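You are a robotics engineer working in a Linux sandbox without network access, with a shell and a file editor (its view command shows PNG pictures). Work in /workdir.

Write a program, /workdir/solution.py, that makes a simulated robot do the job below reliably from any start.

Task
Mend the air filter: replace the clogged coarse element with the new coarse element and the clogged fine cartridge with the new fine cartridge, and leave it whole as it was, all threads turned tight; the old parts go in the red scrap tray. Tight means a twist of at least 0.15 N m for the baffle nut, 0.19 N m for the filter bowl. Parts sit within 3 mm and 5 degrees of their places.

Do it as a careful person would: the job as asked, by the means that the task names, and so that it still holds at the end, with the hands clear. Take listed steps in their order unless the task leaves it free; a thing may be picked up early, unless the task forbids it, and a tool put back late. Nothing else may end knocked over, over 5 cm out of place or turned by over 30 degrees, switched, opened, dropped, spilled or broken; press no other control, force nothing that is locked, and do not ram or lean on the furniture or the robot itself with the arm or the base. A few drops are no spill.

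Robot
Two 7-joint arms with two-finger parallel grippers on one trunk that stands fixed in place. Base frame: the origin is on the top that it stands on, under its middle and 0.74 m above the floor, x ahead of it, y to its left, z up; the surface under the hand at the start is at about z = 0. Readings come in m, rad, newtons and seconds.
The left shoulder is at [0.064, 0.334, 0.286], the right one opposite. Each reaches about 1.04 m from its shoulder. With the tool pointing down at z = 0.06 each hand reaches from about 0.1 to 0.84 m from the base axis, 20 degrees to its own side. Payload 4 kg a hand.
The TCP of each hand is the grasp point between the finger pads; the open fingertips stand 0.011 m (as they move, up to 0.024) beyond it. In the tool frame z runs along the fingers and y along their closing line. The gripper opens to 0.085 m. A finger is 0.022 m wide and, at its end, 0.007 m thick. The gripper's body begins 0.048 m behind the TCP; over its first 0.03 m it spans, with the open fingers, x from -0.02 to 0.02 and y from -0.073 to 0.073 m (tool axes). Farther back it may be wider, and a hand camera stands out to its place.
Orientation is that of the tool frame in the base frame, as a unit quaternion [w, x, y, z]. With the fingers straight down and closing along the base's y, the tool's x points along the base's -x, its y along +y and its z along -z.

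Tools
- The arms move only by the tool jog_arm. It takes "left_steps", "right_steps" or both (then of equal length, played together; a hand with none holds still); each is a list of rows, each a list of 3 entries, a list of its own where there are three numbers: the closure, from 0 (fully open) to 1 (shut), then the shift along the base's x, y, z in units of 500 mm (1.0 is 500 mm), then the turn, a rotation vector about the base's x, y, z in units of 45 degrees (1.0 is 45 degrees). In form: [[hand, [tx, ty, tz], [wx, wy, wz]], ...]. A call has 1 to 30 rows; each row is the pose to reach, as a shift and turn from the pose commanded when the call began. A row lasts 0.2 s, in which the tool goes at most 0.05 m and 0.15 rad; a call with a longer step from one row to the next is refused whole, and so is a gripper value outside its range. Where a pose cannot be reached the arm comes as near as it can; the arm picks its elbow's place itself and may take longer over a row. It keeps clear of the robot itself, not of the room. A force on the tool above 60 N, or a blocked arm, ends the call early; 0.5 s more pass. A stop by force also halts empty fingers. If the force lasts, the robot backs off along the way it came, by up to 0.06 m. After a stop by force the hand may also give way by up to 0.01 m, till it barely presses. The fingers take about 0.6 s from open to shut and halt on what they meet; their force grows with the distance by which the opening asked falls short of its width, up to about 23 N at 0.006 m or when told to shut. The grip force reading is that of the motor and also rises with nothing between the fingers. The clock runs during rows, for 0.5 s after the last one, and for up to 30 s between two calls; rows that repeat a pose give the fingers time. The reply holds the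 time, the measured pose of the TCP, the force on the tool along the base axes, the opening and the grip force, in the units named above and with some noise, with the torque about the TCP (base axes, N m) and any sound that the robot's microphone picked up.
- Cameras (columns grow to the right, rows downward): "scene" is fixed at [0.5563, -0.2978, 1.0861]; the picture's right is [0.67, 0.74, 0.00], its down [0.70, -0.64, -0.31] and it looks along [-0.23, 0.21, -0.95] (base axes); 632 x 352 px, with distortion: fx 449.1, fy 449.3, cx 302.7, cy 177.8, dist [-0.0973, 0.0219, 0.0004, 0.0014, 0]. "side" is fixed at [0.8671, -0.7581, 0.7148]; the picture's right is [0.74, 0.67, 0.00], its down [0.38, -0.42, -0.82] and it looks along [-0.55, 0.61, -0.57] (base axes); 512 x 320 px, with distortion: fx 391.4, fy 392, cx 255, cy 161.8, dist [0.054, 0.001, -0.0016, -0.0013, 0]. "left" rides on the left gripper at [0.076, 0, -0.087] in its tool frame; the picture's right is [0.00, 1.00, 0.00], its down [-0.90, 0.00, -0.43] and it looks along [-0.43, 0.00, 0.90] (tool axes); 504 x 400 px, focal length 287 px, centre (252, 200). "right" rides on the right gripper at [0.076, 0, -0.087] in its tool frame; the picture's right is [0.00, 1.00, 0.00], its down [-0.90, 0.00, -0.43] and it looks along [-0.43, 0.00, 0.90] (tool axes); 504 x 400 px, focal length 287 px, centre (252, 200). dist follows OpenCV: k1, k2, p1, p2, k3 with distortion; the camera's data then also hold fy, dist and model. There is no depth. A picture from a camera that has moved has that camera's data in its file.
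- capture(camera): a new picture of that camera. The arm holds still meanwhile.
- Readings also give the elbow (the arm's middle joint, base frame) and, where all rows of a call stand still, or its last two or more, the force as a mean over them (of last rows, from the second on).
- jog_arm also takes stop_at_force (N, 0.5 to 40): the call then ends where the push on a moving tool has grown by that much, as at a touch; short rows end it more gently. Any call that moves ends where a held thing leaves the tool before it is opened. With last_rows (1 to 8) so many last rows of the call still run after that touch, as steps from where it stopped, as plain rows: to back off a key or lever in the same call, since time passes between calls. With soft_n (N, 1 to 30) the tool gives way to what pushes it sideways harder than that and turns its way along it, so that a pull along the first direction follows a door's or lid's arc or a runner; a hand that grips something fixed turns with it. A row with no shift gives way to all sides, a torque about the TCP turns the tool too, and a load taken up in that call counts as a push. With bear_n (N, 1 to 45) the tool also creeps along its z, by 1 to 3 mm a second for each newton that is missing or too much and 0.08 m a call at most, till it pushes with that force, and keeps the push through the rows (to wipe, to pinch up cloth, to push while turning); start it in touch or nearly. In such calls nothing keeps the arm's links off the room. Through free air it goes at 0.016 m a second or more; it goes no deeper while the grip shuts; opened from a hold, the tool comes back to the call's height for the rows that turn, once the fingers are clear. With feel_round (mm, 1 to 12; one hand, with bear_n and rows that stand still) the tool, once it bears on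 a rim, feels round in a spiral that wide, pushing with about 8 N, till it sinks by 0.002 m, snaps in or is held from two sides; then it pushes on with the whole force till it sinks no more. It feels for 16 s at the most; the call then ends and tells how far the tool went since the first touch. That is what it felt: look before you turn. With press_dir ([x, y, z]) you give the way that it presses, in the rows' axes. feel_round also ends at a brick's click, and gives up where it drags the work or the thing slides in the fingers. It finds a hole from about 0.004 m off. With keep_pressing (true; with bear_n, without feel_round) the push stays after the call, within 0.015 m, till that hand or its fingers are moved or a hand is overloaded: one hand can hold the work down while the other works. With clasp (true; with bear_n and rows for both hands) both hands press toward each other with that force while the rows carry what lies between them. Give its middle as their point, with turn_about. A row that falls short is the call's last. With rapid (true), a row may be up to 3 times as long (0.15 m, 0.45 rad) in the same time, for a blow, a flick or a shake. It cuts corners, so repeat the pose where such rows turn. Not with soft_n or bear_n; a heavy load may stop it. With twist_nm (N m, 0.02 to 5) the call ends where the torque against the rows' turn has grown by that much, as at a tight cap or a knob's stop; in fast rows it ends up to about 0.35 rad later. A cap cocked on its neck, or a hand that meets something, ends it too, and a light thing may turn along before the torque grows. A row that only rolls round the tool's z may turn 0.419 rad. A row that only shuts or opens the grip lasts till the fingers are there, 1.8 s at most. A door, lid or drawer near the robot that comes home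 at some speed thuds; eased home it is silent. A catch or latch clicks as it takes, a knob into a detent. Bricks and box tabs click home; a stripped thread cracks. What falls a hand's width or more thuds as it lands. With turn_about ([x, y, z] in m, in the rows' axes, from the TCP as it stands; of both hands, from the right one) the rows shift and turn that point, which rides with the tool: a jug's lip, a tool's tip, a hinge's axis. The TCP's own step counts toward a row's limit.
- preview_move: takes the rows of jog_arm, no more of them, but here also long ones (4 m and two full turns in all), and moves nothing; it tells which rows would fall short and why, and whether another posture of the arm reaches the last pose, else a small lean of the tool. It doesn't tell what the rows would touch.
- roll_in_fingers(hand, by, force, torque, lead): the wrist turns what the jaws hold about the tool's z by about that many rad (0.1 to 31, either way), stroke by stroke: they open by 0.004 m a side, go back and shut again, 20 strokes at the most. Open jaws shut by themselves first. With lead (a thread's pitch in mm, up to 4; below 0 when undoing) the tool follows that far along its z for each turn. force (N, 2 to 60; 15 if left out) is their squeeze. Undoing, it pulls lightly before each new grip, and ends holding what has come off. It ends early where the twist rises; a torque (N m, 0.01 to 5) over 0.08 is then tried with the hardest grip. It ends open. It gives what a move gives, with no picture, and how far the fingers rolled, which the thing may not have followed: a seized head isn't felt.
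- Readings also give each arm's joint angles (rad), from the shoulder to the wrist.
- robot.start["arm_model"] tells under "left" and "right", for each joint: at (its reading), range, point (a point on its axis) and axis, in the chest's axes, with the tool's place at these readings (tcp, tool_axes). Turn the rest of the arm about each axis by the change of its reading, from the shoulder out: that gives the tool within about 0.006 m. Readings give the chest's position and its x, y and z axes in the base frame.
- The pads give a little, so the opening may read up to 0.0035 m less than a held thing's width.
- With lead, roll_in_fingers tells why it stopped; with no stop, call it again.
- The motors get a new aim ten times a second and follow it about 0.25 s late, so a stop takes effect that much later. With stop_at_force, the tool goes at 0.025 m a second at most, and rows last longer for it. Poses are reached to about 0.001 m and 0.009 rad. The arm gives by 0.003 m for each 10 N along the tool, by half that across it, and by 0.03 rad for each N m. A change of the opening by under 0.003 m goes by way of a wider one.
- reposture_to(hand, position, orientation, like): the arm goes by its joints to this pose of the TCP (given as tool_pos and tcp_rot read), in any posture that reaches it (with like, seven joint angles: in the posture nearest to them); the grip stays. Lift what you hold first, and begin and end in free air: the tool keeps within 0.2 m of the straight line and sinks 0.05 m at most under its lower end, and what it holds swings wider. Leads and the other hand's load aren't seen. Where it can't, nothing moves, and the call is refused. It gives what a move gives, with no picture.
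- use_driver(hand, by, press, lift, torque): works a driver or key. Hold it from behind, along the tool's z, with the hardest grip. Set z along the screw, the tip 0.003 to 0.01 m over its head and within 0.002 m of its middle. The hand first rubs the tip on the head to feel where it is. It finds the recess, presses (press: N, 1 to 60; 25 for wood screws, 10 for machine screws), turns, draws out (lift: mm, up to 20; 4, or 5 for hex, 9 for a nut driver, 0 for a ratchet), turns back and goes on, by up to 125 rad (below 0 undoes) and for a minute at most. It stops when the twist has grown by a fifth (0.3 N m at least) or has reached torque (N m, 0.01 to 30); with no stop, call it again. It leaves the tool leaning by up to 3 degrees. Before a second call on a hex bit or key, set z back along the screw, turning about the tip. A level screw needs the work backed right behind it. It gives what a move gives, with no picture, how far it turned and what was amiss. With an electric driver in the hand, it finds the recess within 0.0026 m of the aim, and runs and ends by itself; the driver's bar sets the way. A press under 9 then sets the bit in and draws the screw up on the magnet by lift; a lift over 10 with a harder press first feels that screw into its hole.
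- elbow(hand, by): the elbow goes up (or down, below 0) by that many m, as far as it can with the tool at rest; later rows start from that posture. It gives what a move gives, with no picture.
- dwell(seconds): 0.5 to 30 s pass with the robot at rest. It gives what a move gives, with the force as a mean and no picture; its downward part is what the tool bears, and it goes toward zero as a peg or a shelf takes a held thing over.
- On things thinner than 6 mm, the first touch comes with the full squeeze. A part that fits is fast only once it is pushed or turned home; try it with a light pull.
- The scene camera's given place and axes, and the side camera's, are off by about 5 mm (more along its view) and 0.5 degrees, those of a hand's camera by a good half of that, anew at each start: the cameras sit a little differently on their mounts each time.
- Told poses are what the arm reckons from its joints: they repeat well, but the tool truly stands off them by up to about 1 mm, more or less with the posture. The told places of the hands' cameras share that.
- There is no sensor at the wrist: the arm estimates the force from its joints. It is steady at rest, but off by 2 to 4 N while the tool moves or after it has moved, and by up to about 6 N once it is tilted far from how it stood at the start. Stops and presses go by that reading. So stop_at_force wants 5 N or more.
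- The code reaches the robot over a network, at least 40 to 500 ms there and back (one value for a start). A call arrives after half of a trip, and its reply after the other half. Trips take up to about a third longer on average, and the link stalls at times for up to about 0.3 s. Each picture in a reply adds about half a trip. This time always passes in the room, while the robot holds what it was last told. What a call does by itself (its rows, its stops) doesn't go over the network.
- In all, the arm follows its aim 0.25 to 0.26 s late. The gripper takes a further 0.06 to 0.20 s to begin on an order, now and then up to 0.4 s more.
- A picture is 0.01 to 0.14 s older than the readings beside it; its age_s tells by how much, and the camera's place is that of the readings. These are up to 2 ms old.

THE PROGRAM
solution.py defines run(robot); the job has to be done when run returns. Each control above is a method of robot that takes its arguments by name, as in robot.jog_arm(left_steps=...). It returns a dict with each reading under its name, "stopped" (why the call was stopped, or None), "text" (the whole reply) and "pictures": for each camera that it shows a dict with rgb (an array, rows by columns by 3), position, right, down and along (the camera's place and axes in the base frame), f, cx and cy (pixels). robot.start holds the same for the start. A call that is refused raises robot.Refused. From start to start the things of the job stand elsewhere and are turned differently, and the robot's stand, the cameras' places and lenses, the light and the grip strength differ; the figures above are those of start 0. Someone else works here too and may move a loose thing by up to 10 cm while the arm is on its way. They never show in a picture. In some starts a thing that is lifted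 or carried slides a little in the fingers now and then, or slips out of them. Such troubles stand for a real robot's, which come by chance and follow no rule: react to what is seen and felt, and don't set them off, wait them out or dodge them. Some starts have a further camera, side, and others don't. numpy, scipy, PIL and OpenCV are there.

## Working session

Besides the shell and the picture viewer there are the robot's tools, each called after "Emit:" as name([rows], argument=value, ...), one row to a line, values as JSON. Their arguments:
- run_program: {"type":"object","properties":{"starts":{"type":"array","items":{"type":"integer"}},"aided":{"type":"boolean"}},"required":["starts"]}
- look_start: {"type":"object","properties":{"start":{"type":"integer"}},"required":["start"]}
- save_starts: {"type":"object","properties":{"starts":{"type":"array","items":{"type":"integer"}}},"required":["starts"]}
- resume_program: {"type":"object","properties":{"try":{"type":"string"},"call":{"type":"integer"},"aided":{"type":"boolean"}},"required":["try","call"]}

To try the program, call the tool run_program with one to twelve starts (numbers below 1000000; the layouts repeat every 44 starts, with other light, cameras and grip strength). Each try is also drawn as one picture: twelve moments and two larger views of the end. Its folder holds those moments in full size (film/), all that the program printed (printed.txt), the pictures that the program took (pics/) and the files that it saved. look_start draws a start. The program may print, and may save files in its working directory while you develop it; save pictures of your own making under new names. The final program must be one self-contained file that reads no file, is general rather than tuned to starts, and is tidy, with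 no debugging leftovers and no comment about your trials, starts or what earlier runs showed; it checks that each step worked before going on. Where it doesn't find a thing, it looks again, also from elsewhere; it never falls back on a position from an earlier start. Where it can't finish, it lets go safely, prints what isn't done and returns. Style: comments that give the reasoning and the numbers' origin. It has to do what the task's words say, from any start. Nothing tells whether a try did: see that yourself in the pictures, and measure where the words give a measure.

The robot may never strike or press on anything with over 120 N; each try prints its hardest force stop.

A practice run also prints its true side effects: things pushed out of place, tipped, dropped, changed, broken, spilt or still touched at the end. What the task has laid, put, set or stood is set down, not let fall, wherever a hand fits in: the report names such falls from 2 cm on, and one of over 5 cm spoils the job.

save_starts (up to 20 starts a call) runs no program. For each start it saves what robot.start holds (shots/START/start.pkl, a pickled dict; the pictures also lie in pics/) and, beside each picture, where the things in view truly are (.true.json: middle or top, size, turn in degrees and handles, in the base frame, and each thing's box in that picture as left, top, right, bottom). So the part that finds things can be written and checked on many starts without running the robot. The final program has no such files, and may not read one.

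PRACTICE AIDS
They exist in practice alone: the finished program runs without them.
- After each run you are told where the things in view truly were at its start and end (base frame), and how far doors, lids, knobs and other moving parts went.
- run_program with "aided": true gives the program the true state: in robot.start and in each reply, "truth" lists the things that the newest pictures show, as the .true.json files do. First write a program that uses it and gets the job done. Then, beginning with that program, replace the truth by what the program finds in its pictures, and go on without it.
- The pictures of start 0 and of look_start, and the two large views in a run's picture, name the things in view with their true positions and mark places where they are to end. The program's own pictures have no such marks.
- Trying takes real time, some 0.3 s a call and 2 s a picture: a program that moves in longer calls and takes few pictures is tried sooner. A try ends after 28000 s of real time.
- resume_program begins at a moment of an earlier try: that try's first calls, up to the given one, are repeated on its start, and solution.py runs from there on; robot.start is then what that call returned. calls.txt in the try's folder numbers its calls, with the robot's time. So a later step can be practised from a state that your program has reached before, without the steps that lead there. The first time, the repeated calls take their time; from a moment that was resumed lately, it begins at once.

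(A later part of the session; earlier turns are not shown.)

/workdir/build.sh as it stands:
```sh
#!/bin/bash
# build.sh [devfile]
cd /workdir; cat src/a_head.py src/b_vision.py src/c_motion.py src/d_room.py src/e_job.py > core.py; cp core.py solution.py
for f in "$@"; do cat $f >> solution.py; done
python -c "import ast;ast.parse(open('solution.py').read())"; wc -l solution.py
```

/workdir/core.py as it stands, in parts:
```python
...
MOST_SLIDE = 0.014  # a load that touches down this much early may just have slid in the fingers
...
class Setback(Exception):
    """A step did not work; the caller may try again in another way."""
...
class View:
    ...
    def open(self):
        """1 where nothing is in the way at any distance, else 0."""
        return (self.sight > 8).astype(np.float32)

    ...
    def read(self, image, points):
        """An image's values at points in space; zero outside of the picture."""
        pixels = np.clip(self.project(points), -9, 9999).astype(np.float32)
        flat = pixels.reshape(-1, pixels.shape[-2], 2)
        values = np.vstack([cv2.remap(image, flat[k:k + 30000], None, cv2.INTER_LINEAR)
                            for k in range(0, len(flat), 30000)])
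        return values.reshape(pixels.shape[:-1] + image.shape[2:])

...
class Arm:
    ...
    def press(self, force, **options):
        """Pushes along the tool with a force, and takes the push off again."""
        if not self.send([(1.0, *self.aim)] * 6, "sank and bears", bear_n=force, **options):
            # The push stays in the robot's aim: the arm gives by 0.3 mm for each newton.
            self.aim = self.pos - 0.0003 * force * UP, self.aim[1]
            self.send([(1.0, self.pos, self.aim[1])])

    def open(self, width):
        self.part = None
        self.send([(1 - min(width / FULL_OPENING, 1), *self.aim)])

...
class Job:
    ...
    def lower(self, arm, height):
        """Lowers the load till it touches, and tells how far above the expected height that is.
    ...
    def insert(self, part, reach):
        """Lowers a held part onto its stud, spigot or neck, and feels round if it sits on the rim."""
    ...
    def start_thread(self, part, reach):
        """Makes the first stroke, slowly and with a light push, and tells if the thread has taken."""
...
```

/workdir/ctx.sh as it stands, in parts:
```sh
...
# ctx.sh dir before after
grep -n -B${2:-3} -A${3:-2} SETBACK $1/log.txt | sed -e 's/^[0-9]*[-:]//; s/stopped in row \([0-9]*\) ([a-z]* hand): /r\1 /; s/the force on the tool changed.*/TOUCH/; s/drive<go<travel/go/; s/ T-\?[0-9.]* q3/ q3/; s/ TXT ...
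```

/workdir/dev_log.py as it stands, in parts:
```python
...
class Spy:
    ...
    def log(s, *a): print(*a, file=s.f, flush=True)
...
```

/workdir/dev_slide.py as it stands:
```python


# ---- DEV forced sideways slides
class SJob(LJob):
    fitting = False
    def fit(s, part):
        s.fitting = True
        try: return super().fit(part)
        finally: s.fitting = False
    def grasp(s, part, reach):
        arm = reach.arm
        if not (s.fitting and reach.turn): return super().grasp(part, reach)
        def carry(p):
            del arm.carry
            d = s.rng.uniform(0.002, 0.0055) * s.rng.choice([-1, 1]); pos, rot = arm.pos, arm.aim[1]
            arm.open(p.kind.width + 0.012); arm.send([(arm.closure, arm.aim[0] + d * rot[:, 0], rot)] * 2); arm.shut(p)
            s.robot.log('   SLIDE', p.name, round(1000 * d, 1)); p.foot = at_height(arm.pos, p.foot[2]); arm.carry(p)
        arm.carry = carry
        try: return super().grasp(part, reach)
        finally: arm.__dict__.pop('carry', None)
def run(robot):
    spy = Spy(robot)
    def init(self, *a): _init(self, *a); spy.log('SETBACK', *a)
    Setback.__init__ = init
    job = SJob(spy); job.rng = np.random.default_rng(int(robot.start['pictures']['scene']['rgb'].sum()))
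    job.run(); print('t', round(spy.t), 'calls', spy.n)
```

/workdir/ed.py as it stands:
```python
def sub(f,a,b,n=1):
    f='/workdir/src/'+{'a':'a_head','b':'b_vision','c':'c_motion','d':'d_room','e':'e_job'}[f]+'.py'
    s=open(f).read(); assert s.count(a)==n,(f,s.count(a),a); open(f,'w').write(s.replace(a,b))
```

```bash
cd /workdir && for s in 3052 3055 3059 3049 3050 3051; do echo == $s; awk '/SLIDE|SETBACK/{print} /<insert/ && /press|lower/ {print} /start_thread/ && /n22|n2$/ {print} /regrip<screw_home/ && !f {print; f=1} /SLIDE/{f=0}' runs/046_start$s/log.txt | sed -e 's/feel_to<probe<//; s/<insert<fit//; s/ q3.*n\([0-9]*\)/ n\1/; s/STOP.*/STOP/' | cut -c1-110; done > /tmp/o.txt; wc /tmp/o.txt; grep -A75 "== 3052" /tmp/o.txt
```

```text
  265  3769 23205 /tmp/o.txt
== 3052
SETBACK the baffle nut is stuck
   SLIDE new element -5.1
124  374.3 lower<insert l p(0.1502 -0.2310 0.1461) y3.14 tl0.002 o0.0252 F(-1 0 -0) T0.12 nged by as much
125  375.5 lower<insert l p(0.1505 -0.2325 0.1462) y3.14 tl0.000 o0.0252 F(-2 1 -1) T0.03 nged by as much
126  383.7 press<fit l p(0.1456 -0.2317 0.1020) y-3.14 tl0.008 o0.0252 F(-0 1 1) T-0.01 n
127  384.9 lower<insert l p(0.1457 -0.2319 0.1020) y3.14 tl0.008 o0.0252 F(-1 1 0) T0.05 nged by as much
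   SLIDE baffle nut 3.2
146  420.2 lower<insert l p(0.1501 -0.2325 0.1324) y-2.16 tl0.002 o0.0304 F(-3 -0 0) T-0.02 nged by as much
147  421.5 lower<insert l p(0.1500 -0.2332 0.1317) y-2.16 tl0.002 o0.0304 F(-2 -0 -1) T-0.09 nged by as much
148  426.5 start_thread<fit l p(0.1497 -0.2308 0.1314) y2.16 tl0.002 o0.0304 F(-2 -0 2) T-0.05 n22
149  427.5 start_thread<fit l p(0.1497 -0.2303 0.1351) y2.17 tl0.002 o0.0304 F(-3 -1 0) T-0.17 n2
151  447.7 press<fit l p(0.1523 -0.2291 0.1273) y-2.18 tl0.031 o0.0300 F(-14 -0 8) T-0.05 n6
152  448.5 press<fit l p(0.1524 -0.2291 0.1273) y-2.18 tl0.032 o0.0300 F(-14 -2 3) T-0.08 n1
153  449.6 lower<insert l p(0.1524 -0.2291 0.1273) y-2.18 tl0.032 o0.0300 F(-4 0 0) T-0.01 nged by as much
154  454.7 start_thread<fit l p(0.1518 -0.2341 0.1268) y2.16 tl0.004 o0.0300 F(-2 2 2) T0.16 n22
155  455.9 start_thread<fit l p(0.1518 -0.2340 0.1268) y2.16 tl0.004 o0.0300 F(-2 -0 -8) T0.11 n2
158  461.6 regrip<screw_home<fit<fit l p(0.1501 -0.2324 0.1280) y-2.16 tl0.003 o0.0307 F(-2 0 -0) T0.07 n13
   SLIDE new cartridge -3.6
266  754.5 lower<insert l p(0.1504 -0.1281 0.1274) y1.18 tl0.003 o0.0276 F(-2 2 1) T0.10 nged by as much
267  755.7 lower<insert l p(0.1504 -0.1282 0.1274) y1.18 tl0.003 o0.0276 F(-1 1 1) T0.11 nged by as much
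268  761.8 press<fit l p(0.1524 -0.1246 0.1064) y1.18 tl0.003 o0.0276 F(-3 -1 0) T-0.05 n
269  762.8 lower<insert l p(0.1524 -0.1246 0.1064) y1.18 tl0.003 o0.0276 F(-2 -1 1) T0.02 nged by as much
   SLIDE fine filter's bowl -5.2
289  802.3 lower<insert l p(0.1504 -0.1280 0.1245) y3.14 tl0.006 o0.0488 F(-1 0 -1) T-0.11 nged by as much
290  803.5 lower<insert l p(0.1499 -0.1282 0.1242) y3.14 tl0.006 o0.0488 F(-1 0 -3) T-0.07 nged by as much
291  808.5 start_thread<fit l p(0.1506 -0.1272 0.1218) y0.40 tl0.002 o0.0488 F(-4 -1 -0) T-0.07 n22
292  809.6 start_thread<fit l p(0.1506 -0.1272 0.1248) y0.40 tl0.002 o0.0488 F(-2 -1 -1) T-0.02 n2
294  830.0 press<fit l p(0.1469 -0.1277 0.1185) y-3.14 tl0.016 o0.0492 F(-5 1 4) T0.06 n6
295  830.9 press<fit l p(0.1469 -0.1277 0.1185) y-3.14 tl0.016 o0.0488 F(-4 -0 0) T0.06 n1
296  832.0 lower<insert l p(0.1469 -0.1277 0.1185) y-3.14 tl0.016 o0.0488 F(-3 -1 -2) T0.06 nged by as much
297  837.0 start_thread<fit l p(0.1534 -0.1265 0.1178) y0.40 tl0.004 o0.0488 F(-5 -2 3) T0.00 n22
298  838.0 start_thread<fit l p(0.1534 -0.1265 0.1178) y0.39 tl0.004 o0.0488 F(-6 -7 -5) T0.07 n2
301  845.2 regrip<screw_home<fit<fit l p(0.1525 -0.1278 0.1200) y-3.14 tl0.006 o0.0488 F(-1 -3 2) T-0.22 n16
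   SLIDE coarse filter's bowl 4.8
328  923.2 lower<insert l p(0.1509 -0.2319 0.1428) y-2.16 tl0.006 o0.0480 F(-1 1 2) T0.11 nged by as much
329  924.5 lower<insert l p(0.1509 -0.2321 0.1423) y-2.16 tl0.006 o0.0480 F(-1 0 0) T0.06 nged by as much
330  937.1 press<fit l p(0.1577 -0.2247 0.1250) y-2.18 tl0.006 o0.0480 F(-4 4 7) T-0.26 n6
331  937.9 press<fit l p(0.1577 -0.2249 0.1251) y-2.18 tl0.006 o0.0480 F(-5 3 4) T-0.26 n1
332  939.0 lower<insert l p(0.1579 -0.2251 0.1253) y-2.17 tl0.002 o0.0480 F(-3 2 -1) T-0.13 nged by as much
333  940.2 lower<insert l p(0.1584 -0.2245 0.1252) y-2.17 tl0.006 o0.0480 F(-5 -1 -1) T-0.18 nged by as much
334  945.2 start_thread<fit l p(0.1599 -0.2356 0.1258) y-3.14 tl0.006 o0.0480 F(-2 1 4) T0.01 n22
335  946.2 start_thread<fit l p(0.1606 -0.2341 0.1282) y-3.14 tl0.012 o0.0480 F(-2 1 -1) T-0.28 n2
SETBACK the coarse filter's bowl does not go onto its place
   SLIDE coarse filter's bowl 2.9
358  992.3 lower<insert l p(0.1504 -0.2321 0.1254) y-2.16 tl0.004 o0.0484 F(-2 1 2) T-0.05 nged by as much
359  993.7 lower<insert l p(0.1512 -0.2303 0.1183) y-2.16 tl0.008 o0.0480 F(-1 4 -2) T-0.12 nged by as much
360  998.8 start_thread<fit l p(0.1522 -0.2321 0.1178) y-3.14 tl0.007 o0.0480 F(-1 8 5) T-0.05 n22
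361  999.8 start_thread<fit l p(0.1522 -0.2321 0.1177) y-3.14 tl0.009 o0.0480 F(1 4 -5) T-0.13 n2
364 1005.8 regrip<screw_home<fit<fit l p(0.1496 -0.2332 0.1200) y-2.16 tl0.009 o0.0484 F(-2 1 -2) T-0.14 n9
== 3055
   SLIDE new element 3.6
111  305.8 lower<insert l p(0.2000 -0.1178 0.1459) y1.76 tl0.002 o0.0251 F(-0 1 1) T0.16 nged by as much
112  307.0 lower<insert l p(0.2001 -0.1178 0.1459) y1.76 tl0.002 o0.0251 F(-0 1 0) T0.12 nged by as much
113  314.2 press<fit l p(0.2004 -0.1204 0.1020) y1.76 tl0.002 o0.0251 F(-1 1 1) T0.24 n
114  315.3 lower<insert l p(0.2006 -0.1205 0.1020) y1.76 tl0.002 o0.0251 F(0 1 0) T0.16 nged by as much
   SLIDE baffle nut 4.0
134  352.8 lower<insert l p(0.1996 -0.1174 0.1324) y2.75 tl0.004 o0.0307 F(-1 0 1) T0.12 nged by as much
135  354.0 lower<insert l p(0.1997 -0.1175 0.1320) y2.75 tl0.004 o0.0307 F(-0 -0 -1) T-0.01 nged by as much
136  359.1 start_thread<fit l p(0.2000 -0.1174 0.1317) y-0.00 tl0.006 o0.0307 F(-1 1 2) T0.05 n22
137  360.1 start_thread<fit l p(0.2000 -0.1171 0.1347) y-0.00 tl0.006 o0.0307 F(-1 1 -2) T0.00 n2
139  375.2 press<fit l p(0.2041 -0.1195 0.1274) y2.74 tl0.023 o0.0307 F(0 1 -1) T0.09 n
140  376.4 lower<insert l p(0.2041 -0.1195 0.1274) y2.74 tl0.024 o0.0307 F(0 1 -1) T0.05 nged by as much
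141  381.4 start_thread<fit l p(0.1952 -0.1175 0.1268) y0.00 tl0.004 o0.0307 F(2 1 2) T0.09 n22
142  382.4 start_thread<fit l p(0.1952 -0.1174 0.1268) y0.00 tl0.006 o0.0307 F(2 -3 -10) T0.01 n2
145  388.9 regrip<screw_home<fit<fit l p(0.1996 -0.1174 0.1280) y2.75 tl0.002 o0.0307 F(2 2 -1) T-0.02 n16
   SLIDE new cartridge 2.3
SETBACK the new cartridge slipped out of the fingers
   SLIDE new cartridge -4.0
330  842.8 lower<insert l p(0.2001 -0.2221 0.1269) y1.76 tl0.003 o0.0277 F(-0 0 0) T0.14 nged by as much
331  843.9 lower<insert l p(0.2000 -0.2219 0.1269) y1.76 tl0.003 o0.0277 F(0 -0 1) T0.04 nged by as much
332  850.9 press<fit l p(0.1997 -0.2172 0.1057) y1.77 tl0.003 o0.0277 F(0 0 2) T0.14 n
333  852.0 lower<insert l p(0.1997 -0.2173 0.1057) y1.77 tl0.003 o0.0277 F(1 1 2) T0.13 nged by as much
   SLIDE fine filter's bowl 2.3
357  907.2 lower<insert l p(0.1992 -0.2212 0.1248) y-2.55 tl0.006 o0.0488 F(0 -0 1) T0.22 nged by as much
358  908.4 lower<insert l p(0.1989 -0.2214 0.1240) y-2.55 tl0.006 o0.0485 F(0 0 -2) T0.04 nged by as much
```

```bash
cd /workdir && grep -A14 "== 3059" /tmp/o.txt; grep -n "SETBACK\|SLIDE" runs/046_start3050/log.txt | head; awk '/SLIDE new element/{c=9} c-->0' runs/046_start3050/log.txt | cut -c1-170; grep -B6 "SETBACK the baffle nut is stuck" runs/046_start3052/log.txt | cut -c1-130
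```

```text
== 3059
   SLIDE new element 3.5
109  308.6 lower<insert r p(0.3177 -0.1004 0.1460) y2.94 tl0.000 o0.0255 F(-0 1 -1) T-0.04 nged by as muc
110  309.8 lower<insert r p(0.3178 -0.1004 0.1459) y2.94 tl0.000 o0.0255 F(-0 0 -2) T-0.08 nged by as muc
111  316.3 press<fit r p(0.3203 -0.1016 0.1017) y2.94 tl0.006 o0.0255 F(0 1 -1) T-0.07 n
112  317.5 lower<insert r p(0.3207 -0.1013 0.1017) y2.94 tl0.006 o0.0255 F(1 2 -1) T-0.12 nged by as muc
   SLIDE baffle nut 2.2
131  354.0 lower<insert r p(0.3173 -0.1007 0.1320) y-1.57 tl0.002 o0.0304 F(-0 2 1) T-0.10 nged by as muc
132  355.2 lower<insert r p(0.3182 -0.0998 0.1318) y-1.57 tl0.003 o0.0304 F(0 1 -1) T-0.11 nged by as muc
133  360.2 start_thread<fit r p(0.3182 -0.1012 0.1296) y1.96 tl0.002 o0.0304 F(2 -2 -1) T0.02 n22
134  361.2 start_thread<fit r p(0.3179 -0.1003 0.1326) y1.96 tl0.004 o0.0304 F(-0 0 -2) T-0.04 n2
136  381.6 press<fit r p(0.3233 -0.1019 0.1310) y-1.57 tl0.006 o0.0299 F(0 0 5) T-0.09 n6
137  382.5 press<fit r p(0.3228 -0.1024 0.1310) y-1.57 tl0.004 o0.0299 F(2 2 1) T-0.05 n1
138  383.6 lower<insert r p(0.3223 -0.1029 0.1310) y-1.57 tl0.002 o0.0299 F(0 1 -1) T0.09 nged by as muc
139  384.7 lower<insert r p(0.3227 -0.1025 0.1310) y-1.57 tl0.002 o0.0299 F(0 1 -2) T0.01 nged by as muc
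104:   SLIDE new element 5.3
106:SETBACK the new element slipped out of the fingers
127:   SLIDE new element 3.3
138:SETBACK the new element does not go onto its place
142:SETBACK the new element slipped out of the fingers
189:   SLIDE new element 3.6
212:   SLIDE baffle nut 5.3
352:   SLIDE new cartridge 5.1
386:   SLIDE fine filter's bowl -4.2
435:   SLIDE coarse filter's bowl 4.6
   SLIDE new element 5.3
 91  285.5 glide<grasp<grasp<fetch r p(0.1530 0.0118 0.0999) y2.55 tl0.002 o0.0000 F(-0 -2 -1) T0.12 q3 0.42 q7 -1.58 n4
SETBACK the new element slipped out of the fingers
RECOVER
 92  288.2 recover<recover dwell {'seconds': 2}
 93  289.5 open<recover<recover r p(0.1533 0.0116 0.0996) y2.55 tl0.004 o0.0496 F(-0 -1 -1) T0.09 q3 0.42 q7 -1.58 n1
 94  293.9 feel_to<back_out<recover<recover r p(0.1533 0.0115 0.1904) y2.55 tl0.004 o0.0496 F(0 0 -0) T0.05 q3 0.48 q7 -1.71 n3
 95  293.9 capture<look<tour<seek capture {'camera': 'right'}
   SPOT new element True [0.1524 0.0123 0.017 ] [0. 0. 1.] err [ 0.4 -1.7  0. ]
   SLIDE new element 3.3
108  318.4 glide<grasp<grasp<fetch r p(0.1521 0.0140 0.1004) y2.55 tl0.002 o0.0252 F(-0 -1 -2) T0.14 q3 0.49 q7 -1.54 n4
109  320.6 reposture<drive<go<travel r:repo p(0.2351 -0.0258 0.1435) y2.75 tl0.048 o0.0252 F(-0 -1 0) T0.37 q3 0.23 q7 -1.24 dq 0.49 0.30 dt 2.1 off 0.02
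110  322.8 reposture<drive<go<travel r:repo p(0.3172 -0.1002 0.1961) y2.94 tl0.002 o0.0252 F(-2 1 -1) T-0.13 q3 0.00 q7 -0.93 dq 0.46 0.31 dt 2.2 off 0.01
111  324.0 reposture<drive<go<travel r:repo p(0.3175 -0.0998 0.1657) y2.94 tl0.002 o0.0252 F(0 -0 2) T0.11 q3 0.00 q7 -0.93 dq 0.10 0.00 dt 1.2 off 0.01
112  324.9 glide<drive<go<travel r p(0.3175 -0.0998 0.1661) y2.94 tl0.002 o0.0252 F(1 0 2) T0.08 q3 0.00 q7 -0.93 n1
113  326.9 feel_to<probe<lower<insert r p(0.3173 -0.1002 0.1459) y2.94 tl0.002 o0.0252 F(0 -1 2) T0.34 q3 0.00 q7 -0.93 n4 STOP stopped in row 2 (right hand): the force o
114  328.1 feel_to<probe<lower<insert r p(0.3174 -0.1001 0.1459) y2.94 tl0.004 o0.0252 F(0 -1 1) T0.24 q3 0.00 q7 -0.93 n3 STOP stopped in row 1 (right hand): the force o
115  333.0 press<insert<fit<fit r p(0.3194 -0.1014 0.1319) y2.95 tl0.002 o0.0252 F(1 -0 2) T0.31 q3 0.00 q7 -0.91 n6 STOP stopped in row 6 (right hand): it sank and bears
   SLIDE new element 3.6
161  420.1 glide<grasp<grasp<fetch r p(0.1797 0.0197 0.1007) y-0.39 tl0.006 o0.0252 F(0 -1 -2) T0.21 q3 -0.56 q7 1.08 n4
162  423.5 reposture<drive<go<travel r:repo p(0.3177 -0.0999 0.1963) y-2.16 tl0.000 o0.0252 F(-1 -0 -2) T0.14 q3 -0.05 q7 0.24 dq 0.51 0.84 dt 3.3 off 0.05
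163  424.8 reposture<drive<go<travel r:repo p(0.3177 -0.1004 0.1662) y-2.16 tl0.000 o0.0252 F(0 0 2) T-0.01 q3 -0.05 q7 0.24 dq 0.10 0.00 dt 1.3 off 0.05
164  425.7 glide<drive<go<travel r p(0.3168 -0.0998 0.1652) y-2.17 tl0.000 o0.0252 F(1 0 2) T0.13 q3 -0.05 q7 0.23 n1
165  427.6 feel_to<probe<lower<insert r p(0.3170 -0.0995 0.1464) y-2.17 tl0.002 o0.0252 F(-0 1 1) T0.21 q3 -0.05 q7 0.23 n4 STOP stopped in row 2 (right hand): the force 
166  430.5 feel_to<probe<lower<insert r p(0.3179 -0.0993 0.1027) y-2.17 tl0.000 o0.0252 F(2 0 4) T0.16 q3 -0.04 q7 0.22 n3 STOP stopped in row 3 (right hand): the force o
167  432.4 press<fit<fit r p(0.3180 -0.0993 0.1027) y-2.17 tl0.002 o0.0252 F(0 -0 16) T0.16 q3 -0.05 q7 0.22 n6
168  433.4 press<fit<fit r p(0.3180 -0.0994 0.1027) y-2.17 tl0.002 o0.0252 F(2 2 4) T0.10 q3 -0.05 q7 0.22 n1
 66  218.6 unscrew<take_off<remove l p(0.1504 -0.2321 0.1273) y-2.17 tl0.007 o0.0304 F(-1 -2 -8) T0.18 q3 0.26 q7 -2.23 n16
 67  223.5 unscrew<take_off<remove l p(0.1503 -0.2321 0.1274) y-2.17 tl0.006 o0.0307 F(-1 -4 -6) T0.07 q3 0.27 q7 -2.23 n16
 68  228.2 unscrew<take_off<remove l p(0.1503 -0.2324 0.1276) y-2.16 tl0.006 o0.0307 F(-1 -2 -6) T0.02 q3 0.27 q7 -2.23 n16
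 69  232.9 unscrew<take_off<remove l p(0.1503 -0.2320 0.1284) y-2.16 tl0.008 o0.0307 F(-2 -2 -6) T0.13 q3 0.26 q7 -2.23 n16
 70  234.3 feel_to<probe<take_off<remove l p(0.1504 -0.2317 0.1295) y-2.17 tl0.009 o0.0307 F(-0 1 -1) T0.04 q3 0.26 q7 -2.23 n2 ST
 71  235.7 feel_to<probe<take_off<remove l p(0.1504 -0.2317 0.1296) y-2.17 tl0.009 o0.0307 F(-1 -1 -3) T0.07 q3 0.26 q7 -2.23 n2 S
SETBACK the baffle nut is stuck
```

```bash
cd /workdir && sed -n 134,146p runs/046_start3050/log.txt | cut -c1-230; sed -n 104,106p runs/046_start3050/log.txt | cut -c1-300; cat > /tmp/pull.py <<'EOF'
import glob,re,numpy as np
# pull-test statistics: z excess over the expected
for f in sorted(glob.glob('/workdir/runs/04[456]_start*/log.txt')):
    L=open(f).read().splitlines(); seq=[]
    for l in L:
        if 'unscrew<' in l:
            m=re.search(r'p\((\S+) (\S+) (\S+)\).*F\((\S+) (\S+) (\S+)\)',l); seq.append((float(m.group(3)),float(m.group(6))))
        elif seq:
            z=np.array([s[0] for s in seq])*1000; F=[s[1] for s in seq]
            if len(z)>3:
                k=np.arange(len(z)-1); p=np.polyfit(k,z[:-1],1); r=z-np.polyval(p,np.arange(len(z)))
                print(f.split('/')[-2][4:],len(z),'slope %.2f'%p[0],'maxres %.1f last %.1f prev %.1f'%(r[:-1].max(),r[-1],r[-2]),'z0 %.1f zl %.1f'%(p[1],z[-1]),'F',int(np.median(F[:-1])),int(max(F[:-1])),int(F[-1]))
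            seq=[]
EOF
python /tmp/pull.py | awk '{print}' | head -100
```

```text
114  328.1 feel_to<probe<lower<insert r p(0.3174 -0.1001 0.1459) y2.94 tl0.004 o0.0252 F(0 -1 1) T0.24 q3 0.00 q7 -0.93 n3 STOP stopped in row 1 (right hand): the force on the tool changed by as muc
115  333.0 press<insert<fit<fit r p(0.3194 -0.1014 0.1319) y2.95 tl0.002 o0.0252 F(1 -0 2) T0.31 q3 0.00 q7 -0.91 n6 STOP stopped in row 6 (right hand): it sank and bears again, or is held fro TXT 0.0, 0.0, 1.0]] stopped in row 6 
116  334.1 feel_to<probe<lower<insert r p(0.3194 -0.1015 0.1319) y2.95 tl0.002 o0.0252 F(0 -1 2) T0.23 q3 0.00 q7 -0.91 n3 STOP stopped in row 1 (right hand): the force on the tool changed by as muc
117  335.4 feel_to<probe<lower<insert r p(0.3195 -0.1015 0.1319) y2.95 tl0.002 o0.0252 F(0 -1 2) T0.23 q3 0.00 q7 -0.91 n3 STOP stopped in row 1 (right hand): the force on the tool changed by as muc
SETBACK the new element does not go onto its place
RECOVER
118  339.2 feel_to<back_out<recover<recover r p(0.3190 -0.1016 0.2100) y2.95 tl0.002 o0.0252 F(1 -0 -0) T-0.02 q3 -0.00 q7 -0.91 n4
119  342.3 drive<go<travel<set_down r p(0.2164 0.0477 0.2273) y-2.40 tl0.002 o0.0000 F(2 -1 1) T0.17 q3 -0.29 q7 -0.54 n21 STOP stopped in row 11 (right hand): the held thing left the tool; the comm
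SETBACK the new element slipped out of the fingers
RECOVER
120  345.1 recover<recover dwell {'seconds': 2}
121  346.4 open<recover<recover r p(0.2173 0.0473 0.2272) y-2.40 tl0.002 o0.0500 F(1 -0 2) T0.15 q3 -0.29 q7 -0.54 n1
122  346.4 capture<look<tour<seek capture {'camera': 'right'}
   SLIDE new element 5.3
 91  285.5 glide<grasp<grasp<fetch r p(0.1530 0.0118 0.0999) y2.55 tl0.002 o0.0000 F(-0 -2 -1) T0.12 q3 0.42 q7 -1.58 n4
SETBACK the new element slipped out of the fingers
start3036 5 slope 0.74 maxres 0.1 last 2.4 prev 0.0 z0 116.8 zl 122.2 F -10 -10 0
start3036 14 slope 0.42 maxres 0.6 last 2.5 prev 0.2 z0 122.8 zl 130.8 F -10 -7 -2
start3036 5 slope 1.06 maxres 0.3 last 1.6 prev 0.2 z0 116.9 zl 122.7 F -8 -6 -1
start3037 7 slope 0.61 maxres 0.1 last 2.4 prev 0.1 z0 117.0 zl 123.1 F -5 -5 1
start3037 14 slope 0.45 maxres 0.5 last 2.5 prev -0.1 z0 122.8 zl 131.1 F -6 -4 1
start3037 5 slope 0.73 maxres 0.1 last 2.6 prev -0.0 z0 117.6 zl 123.1 F -7 -5 1
start3038 7 slope 0.63 maxres 0.1 last 2.0 prev 0.1 z0 117.1 zl 122.8 F -6 -4 -1
start3038 14 slope 0.36 maxres 0.4 last 3.3 prev 0.1 z0 123.0 zl 131.1 F -6 -5 1
start3038 5 slope 0.89 maxres 0.2 last 3.0 prev -0.1 z0 116.8 zl 123.4 F -9 -8 1
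start3039 7 slope 0.64 maxres 0.1 last 3.0 prev -0.0 z0 117.0 zl 123.8 F -6 -5 -2
start3039 14 slope 0.41 maxres 0.2 last 2.5 prev -0.5 z0 123.3 zl 131.1 F -8 -7 -1
start3039 5 slope 0.71 maxres 0.2 last 2.9 prev -0.1 z0 117.6 zl 123.3 F -8 -7 -2
start3040 7 slope 0.60 maxres 0.3 last 2.1 prev -0.1 z0 116.7 zl 122.4 F -6 -5 0
start3040 14 slope 0.42 maxres 0.5 last 1.9 prev -0.2 z0 123.1 zl 130.5 F -8 -5 -1
start3040 5 slope 0.62 maxres 0.1 last 3.5 prev 0.1 z0 117.3 zl 123.2 F -9 -7 -2
start3041 5 slope 0.80 maxres 0.2 last 2.5 prev -0.0 z0 117.5 zl 123.1 F -10 -10 -1
start3041 14 slope 0.43 maxres 0.5 last 2.6 prev 0.0 z0 122.8 zl 131.0 F -10 -7 -1
start3041 5 slope 0.91 maxres 0.1 last 1.9 prev 0.0 z0 117.5 zl 123.0 F -9 -6 -2
start3042 7 slope 0.60 maxres 0.6 last 1.8 prev 0.1 z0 117.0 zl 122.4 F -6 -4 0
start3042 14 slope 0.42 maxres 0.4 last 2.7 prev -0.2 z0 122.9 zl 131.1 F -6 -3 0
start3042 5 slope 0.91 maxres 0.1 last 2.0 prev 0.0 z0 116.8 zl 122.4 F -8 -7 0
start3043 5 slope 0.74 maxres 0.5 last 2.7 prev -0.1 z0 117.3 zl 122.9 F -9 -6 0
start3043 14 slope 0.41 maxres 0.4 last 2.9 prev -0.4 z0 123.2 zl 131.5 F -9 -5 -2
start3043 5 slope 0.86 maxres 0.1 last 2.6 prev -0.0 z0 117.3 zl 123.3 F -8 -8 0
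start3044 7 slope 0.61 maxres 0.2 last 2.0 prev 0.1 z0 117.0 zl 122.7 F -7 -6 0
start3044 14 slope 0.43 maxres 0.5 last 2.4 prev -0.1 z0 122.8 zl 130.9 F -7 -4 0
start3044 5 slope 0.89 maxres 0.3 last 2.3 prev 0.3 z0 117.0 zl 122.9 F -9 -6 -1
start3045 5 slope 0.92 maxres 0.3 last 1.7 prev 0.2 z0 117.7 zl 123.0 F -6 -6 0
start3045 14 slope 0.37 maxres 0.2 last 2.8 prev 0.1 z0 123.4 zl 130.9 F -7 -4 0
start3045 5 slope 0.89 maxres 0.1 last 2.1 prev 0.0 z0 117.6 zl 123.2 F -5 -4 -1
start3046 7 slope 0.61 maxres 0.2 last 1.8 prev -0.0 z0 116.8 zl 122.2 F -8 -6 0
start3046 14 slope 0.38 maxres 0.5 last 2.9 prev -0.1 z0 123.2 zl 131.1 F -8 -5 0
start3046 5 slope 0.93 maxres 0.2 last 2.6 prev 0.2 z0 117.2 zl 123.5 F -8 -7 -1
start3047 5 slope 1.09 maxres 0.1 last 1.9 prev 0.1 z0 117.1 zl 123.3 F -9 -9 -1
start3047 14 slope 0.41 maxres 0.3 last 1.9 prev -0.2 z0 123.1 zl 130.4 F -8 -6 0
start3047 5 slope 0.96 maxres 0.1 last 2.6 prev -0.1 z0 117.3 zl 123.7 F -9 -7 -2
start3048 5 slope 0.97 maxres 0.1 last 2.0 prev 0.1 z0 116.9 zl 122.8 F -8 -7 -1
start3048 14 slope 0.37 maxres 0.4 last 2.8 prev 0.1 z0 123.3 zl 131.0 F -8 -6 -1
start3048 5 slope 0.85 maxres 0.1 last 2.0 prev 0.1 z0 117.1 zl 122.5 F -5 -4 0
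start3049 7 slope 0.50 maxres 0.2 last 2.5 prev -0.1 z0 117.5 zl 123.1 F -8 -6 -1
start3049 14 slope 0.39 maxres 0.4 last 2.1 prev 0.1 z0 123.2 zl 130.4 F -7 -4 -1
start3049 5 slope 0.88 maxres 0.2 last 1.9 prev 0.2 z0 117.2 zl 122.6 F -7 -6 0
start3050 5 slope 0.78 maxres 0.1 last 2.4 prev -0.0 z0 117.4 zl 122.9 F -7 -6 0
start3050 14 slope 0.40 maxres 0.3 last 2.7 prev -0.0 z0 123.1 zl 131.0 F -7 -4 0
start3050 5 slope 0.94 maxres 0.3 last 3.0 prev -0.2 z0 117.0 zl 123.8 F -8 -7 -1
start3051 7 slope 0.49 maxres 0.2 last 2.4 prev 0.1 z0 117.1 zl 122.4 F -7 -4 -1
start3051 14 slope 0.44 maxres 0.5 last 2.5 prev -0.3 z0 123.0 zl 131.1 F -4 -3 1
start3051 5 slope 1.03 maxres 0.1 last 1.3 prev -0.0 z0 117.0 zl 122.4 F -8 -2 1
start3052 13 slope 0.30 maxres 0.6 last 2.2 prev -0.0 z0 116.8 zl 122.5 F -7 -5 -3
start3052 24 slope 0.19 maxres 0.4 last 0.5 prev 0.4 z0 122.9 zl 127.9 F -6 -4 -3
start3052 15 slope 0.21 maxres 0.3 last 2.5 prev -0.1 z0 126.8 zl 132.2 F -7 -5 -1
start3052 38 slope 0.15 maxres 1.0 last 2.7 prev 0.3 z0 122.0 zl 130.3 F -7 -4 -1
start3052 5 slope 0.79 maxres 0.5 last 2.7 prev -0.3 z0 117.3 zl 123.2 F -7 -6 0
start3053 5 slope 0.82 maxres 0.1 last 2.3 prev 0.0 z0 117.2 zl 122.8 F -9 -9 -1
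start3053 14 slope 0.41 maxres 0.4 last 2.7 prev -0.2 z0 123.0 zl 131.0 F -8 -4 0
start3053 5 slope 0.76 maxres 0.3 last 2.3 prev 0.3 z0 117.2 zl 122.5 F -7 -5 0
start3054 7 slope 0.72 maxres 0.4 last 1.9 prev -0.1 z0 116.6 zl 122.8 F -8 -4 0
start3054 14 slope 0.41 maxres 0.4 last 2.7 prev 0.4 z0 123.2 zl 131.2 F -9 -8 -2
start3054 5 slope 0.96 maxres 0.2 last 2.1 prev 0.2 z0 117.2 zl 123.1 F -6 -6 -2
start3055 7 slope 0.67 maxres 0.2 last 1.9 prev 0.1 z0 116.8 zl 122.7 F -9 -8 -2
start3055 14 slope 0.42 maxres 0.4 last 2.5 prev 0.2 z0 123.1 zl 131.0 F -7 -6 -1
start3055 5 slope 0.72 maxres 0.2 last 2.3 prev -0.1 z0 117.8 zl 122.9 F -8 -6 -2
start3055 5 slope -0.00 maxres 0.3 last 3.3 prev -0.0 z0 116.9 zl 120.1 F -5 -5 -1
start3056 5 slope 0.82 maxres 0.1 last 2.9 prev 0.1 z0 117.0 zl 123.1 F -8 -8 0
start3056 14 slope 0.42 maxres 0.3 last 2.2 prev 0.1 z0 122.7 zl 130.3 F -10 -8 -1
start3056 5 slope 0.79 maxres 0.5 last 2.0 prev -0.0 z0 117.4 zl 122.6 F -8 -7 0
start3057 7 slope 0.65 maxres 0.3 last 2.4 prev 0.1 z0 116.7 zl 123.0 F -10 -6 -2
start3057 14 slope 0.40 maxres 0.2 last 2.4 prev -0.3 z0 123.2 zl 130.8 F -10 -6 -2
start3057 5 slope 0.93 maxres 0.1 last 2.2 prev -0.1 z0 117.4 zl 123.3 F -6 -4 -2
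start3058 7 slope 0.48 maxres 0.5 last 3.2 prev 0.4 z0 116.9 zl 123.0 F -9 -7 -1
start3058 14 slope 0.39 maxres 0.2 last 2.3 prev -0.0 z0 122.9 zl 130.3 F -8 -5 0
start3058 5 slope 1.16 maxres 0.6 last 1.5 prev -0.2 z0 116.7 zl 122.8 F -8 -6 -1
start3059 5 slope 0.92 maxres 0.1 last 2.6 prev 0.1 z0 117.0 zl 123.2 F -10 -8 -2
start3059 14 slope 0.38 maxres 0.3 last 3.3 prev -0.2 z0 123.5 zl 131.8 F -10 -6 -3
start3059 5 slope 1.02 maxres 0.2 last 2.6 prev 0.2 z0 116.8 zl 123.5 F -10 -7 -3
start3049 7 slope 0.61 maxres 0.3 last 1.6 prev 0.3 z0 116.8 zl 122.1 F -8 -5 -2
start3049 14 slope 0.38 maxres 0.4 last 2.5 prev -0.5 z0 123.3 zl 130.8 F -8 -5 -1
start3049 5 slope 0.80 maxres 0.3 last 1.7 prev -0.2 z0 117.6 zl 122.5 F -8 -6 -2
start3050 5 slope 1.19 maxres 0.1 last 1.1 prev -0.0 z0 116.6 zl 122.5 F -8 -7 0
start3050 14 slope 0.40 maxres 0.2 last 2.3 prev 0.2 z0 123.1 zl 130.6 F -7 -2 -2
start3050 5 slope 0.87 maxres 0.3 last 1.9 prev 0.3 z0 117.2 zl 122.6 F -8 -8 0
start3051 7 slope 0.65 maxres 0.3 last 1.8 prev -0.2 z0 116.9 zl 122.6 F -6 -6 -1
start3051 14 slope 0.43 maxres 0.2 last 1.9 prev 0.1 z0 122.9 zl 130.3 F -6 -5 -1
start3051 5 slope 1.15 maxres 0.3 last 2.0 prev -0.2 z0 116.9 zl 123.4 F -7 -4 0
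start3052 13 slope 0.30 maxres 0.4 last 2.7 prev 0.2 z0 116.7 zl 123.1 F -6 -4 -4
start3052 26 slope 0.19 maxres 0.4 last 0.7 prev 0.0 z0 123.1 zl 128.4 F -7 -4 -6
start3052 13 slope 0.17 maxres 0.4 last 2.5 prev -0.2 z0 126.8 zl 131.4 F -8 -4 -2
start3052 5 slope 1.05 maxres 0.3 last 2.0 prev 0.3 z0 117.1 zl 123.3 F -8 -6 -2
start3055 7 slope 0.66 maxres 0.1 last 1.9 prev 0.0 z0 116.5 zl 122.4 F -10 -7 -1
start3055 14 slope 0.41 maxres 0.2 last 2.8 prev -0.1 z0 123.3 zl 131.4 F -9 -5 -1
start3055 5 slope 0.74 maxres 0.1 last 3.1 prev 0.0 z0 117.6 zl 123.7 F -7 -5 -4
start3059 5 slope 0.87 maxres 0.2 last 1.9 prev 0.2 z0 116.8 zl 122.2 F -11 -9 -4
start3059 14 slope 0.43 maxres 0.4 last 2.4 prev -0.2 z0 123.1 zl 131.1 F -9 -6 -2
start3059 5 slope 0.82 maxres 0.2 last 2.5 prev -0.1 z0 117.4 zl 123.2 F -10 -9 -4
```

```bash
cd /workdir && cat > /tmp/e3.py <<'EOF'
import sys; sys.path.insert(0,'/workdir')
from ed import sub
sub('e','''        for feeling in (False, True):
            if feeling:     # this leaves a push to one side, which the next stop at a touch ends
                arm.press(10, feel_round=5)
            if self.lower(arm, home) < MOST_SLIDE:
                if not kind.pitch or self.start_thread(part, reach):
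                    return
        raise Setback(f"the {part.name} does not go onto its place")
''','''        before, above = np.inf, self.lower(arm, home)
        while above > MOST_SLIDE or (kind.pitch and not self.start_thread(part, reach)):
            if above > before - 0.003:      # feeling round has brought it no lower
                raise Setback(f"the {part.name} does not go onto its place")
            # The spiral leaves a push to one side, which the next stop at a touch takes off.
            arm.press(10, feel_round=5)
            before, above = above, self.lower(arm, home)
''')
EOF
python /tmp/e3.py && ./build.sh dev_log.py dev_slide.py
```

```text
2325 solution.py
```

Emit:
run_program(starts=[3060,3061,3062,3063,3064,3065,3066,3067], aided=true)

```text
start 3060: the program ran to its end; ended at 942 s after 301 calls; force stops 0; side effects: none; picture: runs/047_start3060/film.png
truly, at the start (base frame, m): new coarse element middle [0.183, 0.238, 0.017], turned 71.0 degrees; new fine cartridge middle [0.054, 0.128, 0.028], turned 41.0 degrees; baffle nut middle [0.2, 0.082, 0.102], turned -90.0 degrees; filter bowl middle [0.2, 0.082, 0.109], turned -90.0 degrees; filter bowl middle [0.2, -0.022, 0.109], turned -90.0 degrees; clogged coarse element middle [0.2, 0.082, 0.079], turned -90.0 degrees; clogged fine cartridge middle [0.2, -0.022, 0.09], turned -90.0 degrees; red scrap tray top [0.205, -0.23, 0.004], turned -90.0 degrees; filter leaflet middle [0.455, 0.067, 0.133], turned -69.0 degrees; red scrap tray middle [0.205, -0.23, 0.018], turned -90.0 degrees
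truly, at the end (base frame, m): new coarse element middle [0.2, 0.081, 0.079], turned 114.0 degrees; new fine cartridge middle [0.199, -0.022, 0.09], turned 29.0 degrees; baffle nut middle [0.2, 0.082, 0.102], turned -12.0 degrees; filter bowl middle [0.2, 0.082, 0.109], turned 36.0 degrees; filter bowl middle [0.2, -0.022, 0.109], turned -11.0 degrees; clogged coarse element middle [0.219, -0.218, 0.021], turned 168.0 degrees; clogged fine cartridge middle [0.209, -0.174, 0.032], turned -101.0 degrees; red scrap tray top [0.205, -0.23, 0.004], turned -90.0 degrees; filter leaflet middle [0.455, 0.067, 0.133], turned -69.0 degrees; red scrap tray middle [0.205, -0.23, 0.018], turned -90.0 degrees
Both inserts are replaced, all threads are tight, the old parts are in the tray.
t 941 calls 301

start 3061: the program ran to its end; ended at 993 s after 361 calls; force stops 0; side effects: none; picture: runs/047_start3061/film.png
truly, at the start (base frame, m): new coarse element middle [0.109, -0.049, 0.017], turned -10.0 degrees; new fine cartridge middle [0.206, -0.148, 0.028], turned 17.0 degrees; baffle nut middle [0.318, -0.1, 0.102], turned 0.0 degrees; filter bowl middle [0.318, -0.1, 0.109], turned 0.0 degrees; filter bowl middle [0.422, -0.1, 0.109], turned 0.0 degrees; clogged coarse element middle [0.318, -0.1, 0.079], turned 0.0 degrees; clogged fine cartridge middle [0.422, -0.1, 0.09], turned 0.0 degrees; red scrap tray top [0.63, -0.095, 0.004], turned 0.0 degrees; filter leaflet middle [0.288, 0.114, 0.133], turned -6.0 degrees; red scrap tray middle [0.63, -0.095, 0.018], turned 0.0 degrees
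truly, at the end (base frame, m): new coarse element middle [0.317, -0.101, 0.079], turned -1.0 degrees; new fine cartridge middle [0.422, -0.1, 0.09], turned -40.0 degrees; baffle nut middle [0.318, -0.1, 0.102], turned 53.0 degrees; filter bowl middle [0.318, -0.1, 0.109], turned 37.0 degrees; filter bowl middle [0.422, -0.1, 0.109], turned 146.0 degrees; clogged coarse element middle [0.606, -0.101, 0.021], turned -11.0 degrees; clogged fine cartridge middle [0.663, -0.093, 0.032], turned -90.0 degrees; red scrap tray top [0.63, -0.095, 0.004], turned 0.0 degrees; filter leaflet middle [0.288, 0.114, 0.133], turned -6.0 degrees; red scrap tray middle [0.63, -0.095, 0.018], turned 0.0 degrees
Setback: the fingers shut to 0.000 m, not on the baffle nut
Setback: the coarse filter's bowl does not go onto its place
Both inserts are replaced, all threads are tight, the old parts are in the tray.
t 993 calls 361

start 3062: the program ran to its end; ended at 962 s after 327 calls; force stops 0; side effects: none; picture: runs/047_start3062/film.png
truly, at the start (base frame, m): new coarse element middle [0.188, 0.097, 0.017], turned -168.0 degrees; new fine cartridge middle [0.239, -0.186, 0.028], turned 2.0 degrees; baffle nut middle [0.318, -0.1, 0.102], turned 0.0 degrees; filter bowl middle [0.318, -0.1, 0.109], turned 0.0 degrees; filter bowl middle [0.422, -0.1, 0.109], turned 0.0 degrees; clogged coarse element middle [0.318, -0.1, 0.079], turned 0.0 degrees; clogged fine cartridge middle [0.422, -0.1, 0.09], turned 0.0 degrees; red scrap tray top [0.63, -0.095, 0.004], turned 0.0 degrees; filter leaflet middle [0.456, 0.152, 0.133], turned 3.0 degrees; red scrap tray middle [0.63, -0.095, 0.018], turned 0.0 degrees
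truly, at the end (base frame, m): new coarse element middle [0.317, -0.101, 0.079], turned 47.0 degrees; new fine cartridge middle [0.421, -0.1, 0.09], turned -10.0 degrees; baffle nut middle [0.318, -0.1, 0.102], turned 51.0 degrees; filter bowl middle [0.318, -0.1, 0.109], turned 46.0 degrees; filter bowl middle [0.422, -0.1, 0.109], turned 138.0 degrees; clogged coarse element middle [0.608, -0.097, 0.021], turned -11.0 degrees; clogged fine cartridge middle [0.669, -0.095, 0.032], turned -67.0 degrees; red scrap tray top [0.63, -0.095, 0.004], turned 0.0 degrees; filter leaflet middle [0.456, 0.152, 0.133], turned 3.0 degrees; red scrap tray middle [0.63, -0.095, 0.018], turned 0.0 degrees
Both inserts are replaced, all threads are tight, the old parts are in the tray.
t 962 calls 327

start 3063: the program ran to its end; ended at 885 s after 306 calls; force stops 0; side effects: none; picture: runs/047_start3063/film.png
truly, at the start (base frame, m): new coarse element middle [0.216, 0.218, 0.017], turned 171.0 degrees; new fine cartridge middle [0.303, 0.265, 0.028], turned 32.0 degrees; baffle nut middle [0.2, 0.082, 0.102], turned -90.0 degrees; filter bowl middle [0.2, 0.082, 0.109], turned -90.0 degrees; filter bowl middle [0.2, -0.022, 0.109], turned -90.0 degrees; clogged coarse element middle [0.2, 0.082, 0.079], turned -90.0 degrees; clogged fine cartridge middle [0.2, -0.022, 0.09], turned -90.0 degrees; red scrap tray top [0.205, -0.23, 0.004], turned -90.0 degrees; filter leaflet middle [0.474, -0.01, 0.133], turned -70.0 degrees; parts bin middle [0.6, 0.49, 0.063], turned -87.0 degrees
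truly, at the end (base frame, m): new coarse element middle [0.2, 0.083, 0.079], turned -157.0 degrees; new fine cartridge middle [0.2, -0.022, 0.09], turned 33.0 degrees; baffle nut middle [0.2, 0.082, 0.102], turned -152.0 degrees; filter bowl middle [0.2, 0.082, 0.109], turned 92.0 degrees; filter bowl middle [0.2, -0.022, 0.109], turned 93.0 degrees; clogged coarse element middle [0.221, -0.209, 0.021], turned 146.0 degrees; clogged fine cartridge middle [0.209, -0.176, 0.032], turned -113.0 degrees; red scrap tray top [0.205, -0.23, 0.004], turned -90.0 degrees; filter leaflet middle [0.474, -0.01, 0.133], turned -70.0 degrees; red scrap tray middle [0.205, -0.23, 0.018], turned -90.0 degrees
Setback: the fingers shut to 0.000 m, not on the baffle nut
Both inserts are replaced, all threads are tight, the old parts are in the tray.
t 884 calls 306

start 3064: the program ran to its end; ended at 862 s after 298 calls; force stops 0; side effects: none; picture: runs/047_start3064/film.png
truly, at the start (base frame, m): new coarse element middle [0.233, 0.299, 0.017], turned -46.0 degrees; new fine cartridge middle [0.354, 0.14, 0.028], turned 93.0 degrees; baffle nut middle [0.2, 0.082, 0.102], turned -90.0 degrees; filter bowl middle [0.2, 0.082, 0.109], turned -90.0 degrees; filter bowl middle [0.2, -0.022, 0.109], turned -90.0 degrees; clogged fine cartridge middle [0.2, -0.022, 0.09], turned -90.0 degrees; red scrap tray top [0.205, -0.23, 0.004], turned -90.0 degrees; filter leaflet middle [0.53, -0.012, 0.133], turned -93.0 degrees; red scrap tray middle [0.205, -0.23, 0.018], turned -90.0 degrees; parts bin middle [0.6, 0.49, 0.063], turned -87.0 degrees
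truly, at the end (base frame, m): new coarse element middle [0.201, 0.082, 0.079], turned -46.0 degrees; new fine cartridge middle [0.2, -0.022, 0.09], turned 82.0 degrees; baffle nut middle [0.2, 0.082, 0.102], turned -141.0 degrees; filter bowl middle [0.2, 0.082, 0.109], turned -89.0 degrees; filter bowl middle [0.2, -0.022, 0.109], turned 58.0 degrees; clogged coarse element middle [0.199, -0.194, 0.021], turned -147.0 degrees; clogged fine cartridge middle [0.229, -0.204, 0.032], turned 178.0 degrees; red scrap tray top [0.205, -0.23, 0.004], turned -90.0 degrees; filter leaflet middle [0.53, -0.012, 0.133], turned -93.0 degrees; red scrap tray middle [0.205, -0.23, 0.018], turned -90.0 degrees
Both inserts are replaced, all threads are tight, the old parts are in the tray.
t 862 calls 298

start 3065: the program ran to its end; ended at 1005 s after 346 calls; force stops 0; side effects: none; picture: runs/047_start3065/film.png
truly, at the start (base frame, m): new coarse element middle [0.148, 0.101, 0.017], turned 34.0 degrees; new fine cartridge middle [0.048, -0.216, 0.028], turned -42.0 degrees; baffle nut middle [0.318, -0.1, 0.102], turned 0.0 degrees; filter bowl middle [0.318, -0.1, 0.109], turned 0.0 degrees; filter bowl middle [0.422, -0.1, 0.109], turned 0.0 degrees; clogged coarse element middle [0.318, -0.1, 0.079], turned 0.0 degrees; clogged fine cartridge middle [0.422, -0.1, 0.09], turned 0.0 degrees; red scrap tray top [0.63, -0.095, 0.004], turned 0.0 degrees; filter leaflet middle [0.421, 0.185, 0.133], turned 8.0 degrees
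truly, at the end (base frame, m): new coarse element middle [0.317, -0.1, 0.079], turned -38.0 degrees; new fine cartridge middle [0.422, -0.1, 0.09], turned -8.0 degrees; baffle nut middle [0.318, -0.1, 0.102], turned 19.0 degrees; filter bowl middle [0.318, -0.1, 0.109], turned -22.0 degrees; filter bowl middle [0.422, -0.1, 0.109], turned 114.0 degrees; clogged coarse element middle [0.613, -0.091, 0.021], turned -11.0 degrees; clogged fine cartridge middle [0.673, -0.092, 0.032], turned -90.0 degrees; red scrap tray top [0.63, -0.095, 0.004], turned 0.0 degrees; filter leaflet middle [0.421, 0.185, 0.133], turned 8.0 degrees; red scrap tray middle [0.63, -0.095, 0.018], turned 0.0 degrees
Both inserts are replaced, all threads are tight, the old parts are in the tray.
t 1005 calls 346

start 3066: the program ran to its end; ended at 957 s after 346 calls; force stops 0; side effects: none; picture: runs/047_start3066/film.png
truly, at the start (base frame, m): new coarse element middle [0.174, 0.15, 0.017], turned 147.0 degrees; new fine cartridge middle [0.119, -0.062, 0.028], turned 81.0 degrees; baffle nut middle [0.2, -0.018, 0.102], turned -90.0 degrees; filter bowl middle [0.2, -0.018, 0.109], turned -90.0 degrees; filter bowl middle [0.2, -0.122, 0.109], turned -90.0 degrees; clogged coarse element middle [0.2, -0.018, 0.079], turned -90.0 degrees; clogged fine cartridge middle [0.2, -0.122, 0.09], turned -90.0 degrees; red scrap tray top [0.205, -0.33, 0.004], turned -90.0 degrees; filter leaflet middle [0.539, -0.014, 0.133], turned -103.0 degrees; red scrap tray middle [0.205, -0.33, 0.018], turned -90.0 degrees
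truly, at the end (base frame, m): new fine cartridge middle [0.2, -0.122, 0.09], turned 143.0 degrees; baffle nut middle [0.2, -0.018, 0.102], turned -123.0 degrees; filter bowl middle [0.2, -0.018, 0.109], turned -43.0 degrees; filter bowl middle [0.2, -0.122, 0.109], turned 122.0 degrees; clogged coarse element middle [0.207, -0.309, 0.021], turned -90.0 degrees; clogged fine cartridge middle [0.211, -0.368, 0.032], turned -169.0 degrees; red scrap tray top [0.205, -0.33, 0.004], turned -90.0 degrees; filter leaflet middle [0.539, -0.014, 0.133], turned -103.0 degrees; red scrap tray middle [0.205, -0.33, 0.018], turned -90.0 degrees
Both inserts are replaced, all threads are tight, the old parts are in the tray.
t 957 calls 346

start 3067: the program ran to its end; ended at 950 s after 341 calls; force stops 0; side effects: none; picture: runs/047_start3067/film.png
truly, at the start (base frame, m): new coarse element middle [0.482, -0.021, 0.017], turned 12.0 degrees; new fine cartridge middle [0.045, -0.167, 0.028], turned 93.0 degrees; baffle nut middle [0.318, -0.1, 0.102], turned 0.0 degrees; filter bowl middle [0.318, -0.1, 0.109], turned 0.0 degrees; filter bowl middle [0.422, -0.1, 0.109], turned 0.0 degrees; clogged coarse element middle [0.318, -0.1, 0.079], turned 0.0 degrees; clogged fine cartridge middle [0.422, -0.1, 0.09], turned 0.0 degrees; red scrap tray top [0.63, -0.095, 0.004], turned 0.0 degrees; filter leaflet middle [0.427, 0.155, 0.133], turned 4.0 degrees
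truly, at the end (base frame, m): new coarse element middle [0.318, -0.101, 0.079], turned 23.0 degrees; new fine cartridge middle [0.422, -0.1, 0.09], turned -176.0 degrees; baffle nut middle [0.318, -0.1, 0.102], turned 17.0 degrees; filter bowl middle [0.318, -0.1, 0.109], turned 12.0 degrees; filter bowl middle [0.422, -0.1, 0.109], turned -129.0 degrees; clogged coarse element middle [0.614, -0.092, 0.021], turned -11.0 degrees; clogged fine cartridge middle [0.675, -0.091, 0.032], turned -90.0 degrees; red scrap tray top [0.63, -0.095, 0.004], turned 0.0 degrees; filter leaflet middle [0.427, 0.155, 0.133], turned 4.0 degrees; red scrap tray middle [0.63, -0.095, 0.018], turned 0.0 degrees
Setback: the fine filter's bowl does not go onto its place
Both inserts are replaced, all threads are tight, the old parts are in the tray.
t 950 calls 341
```

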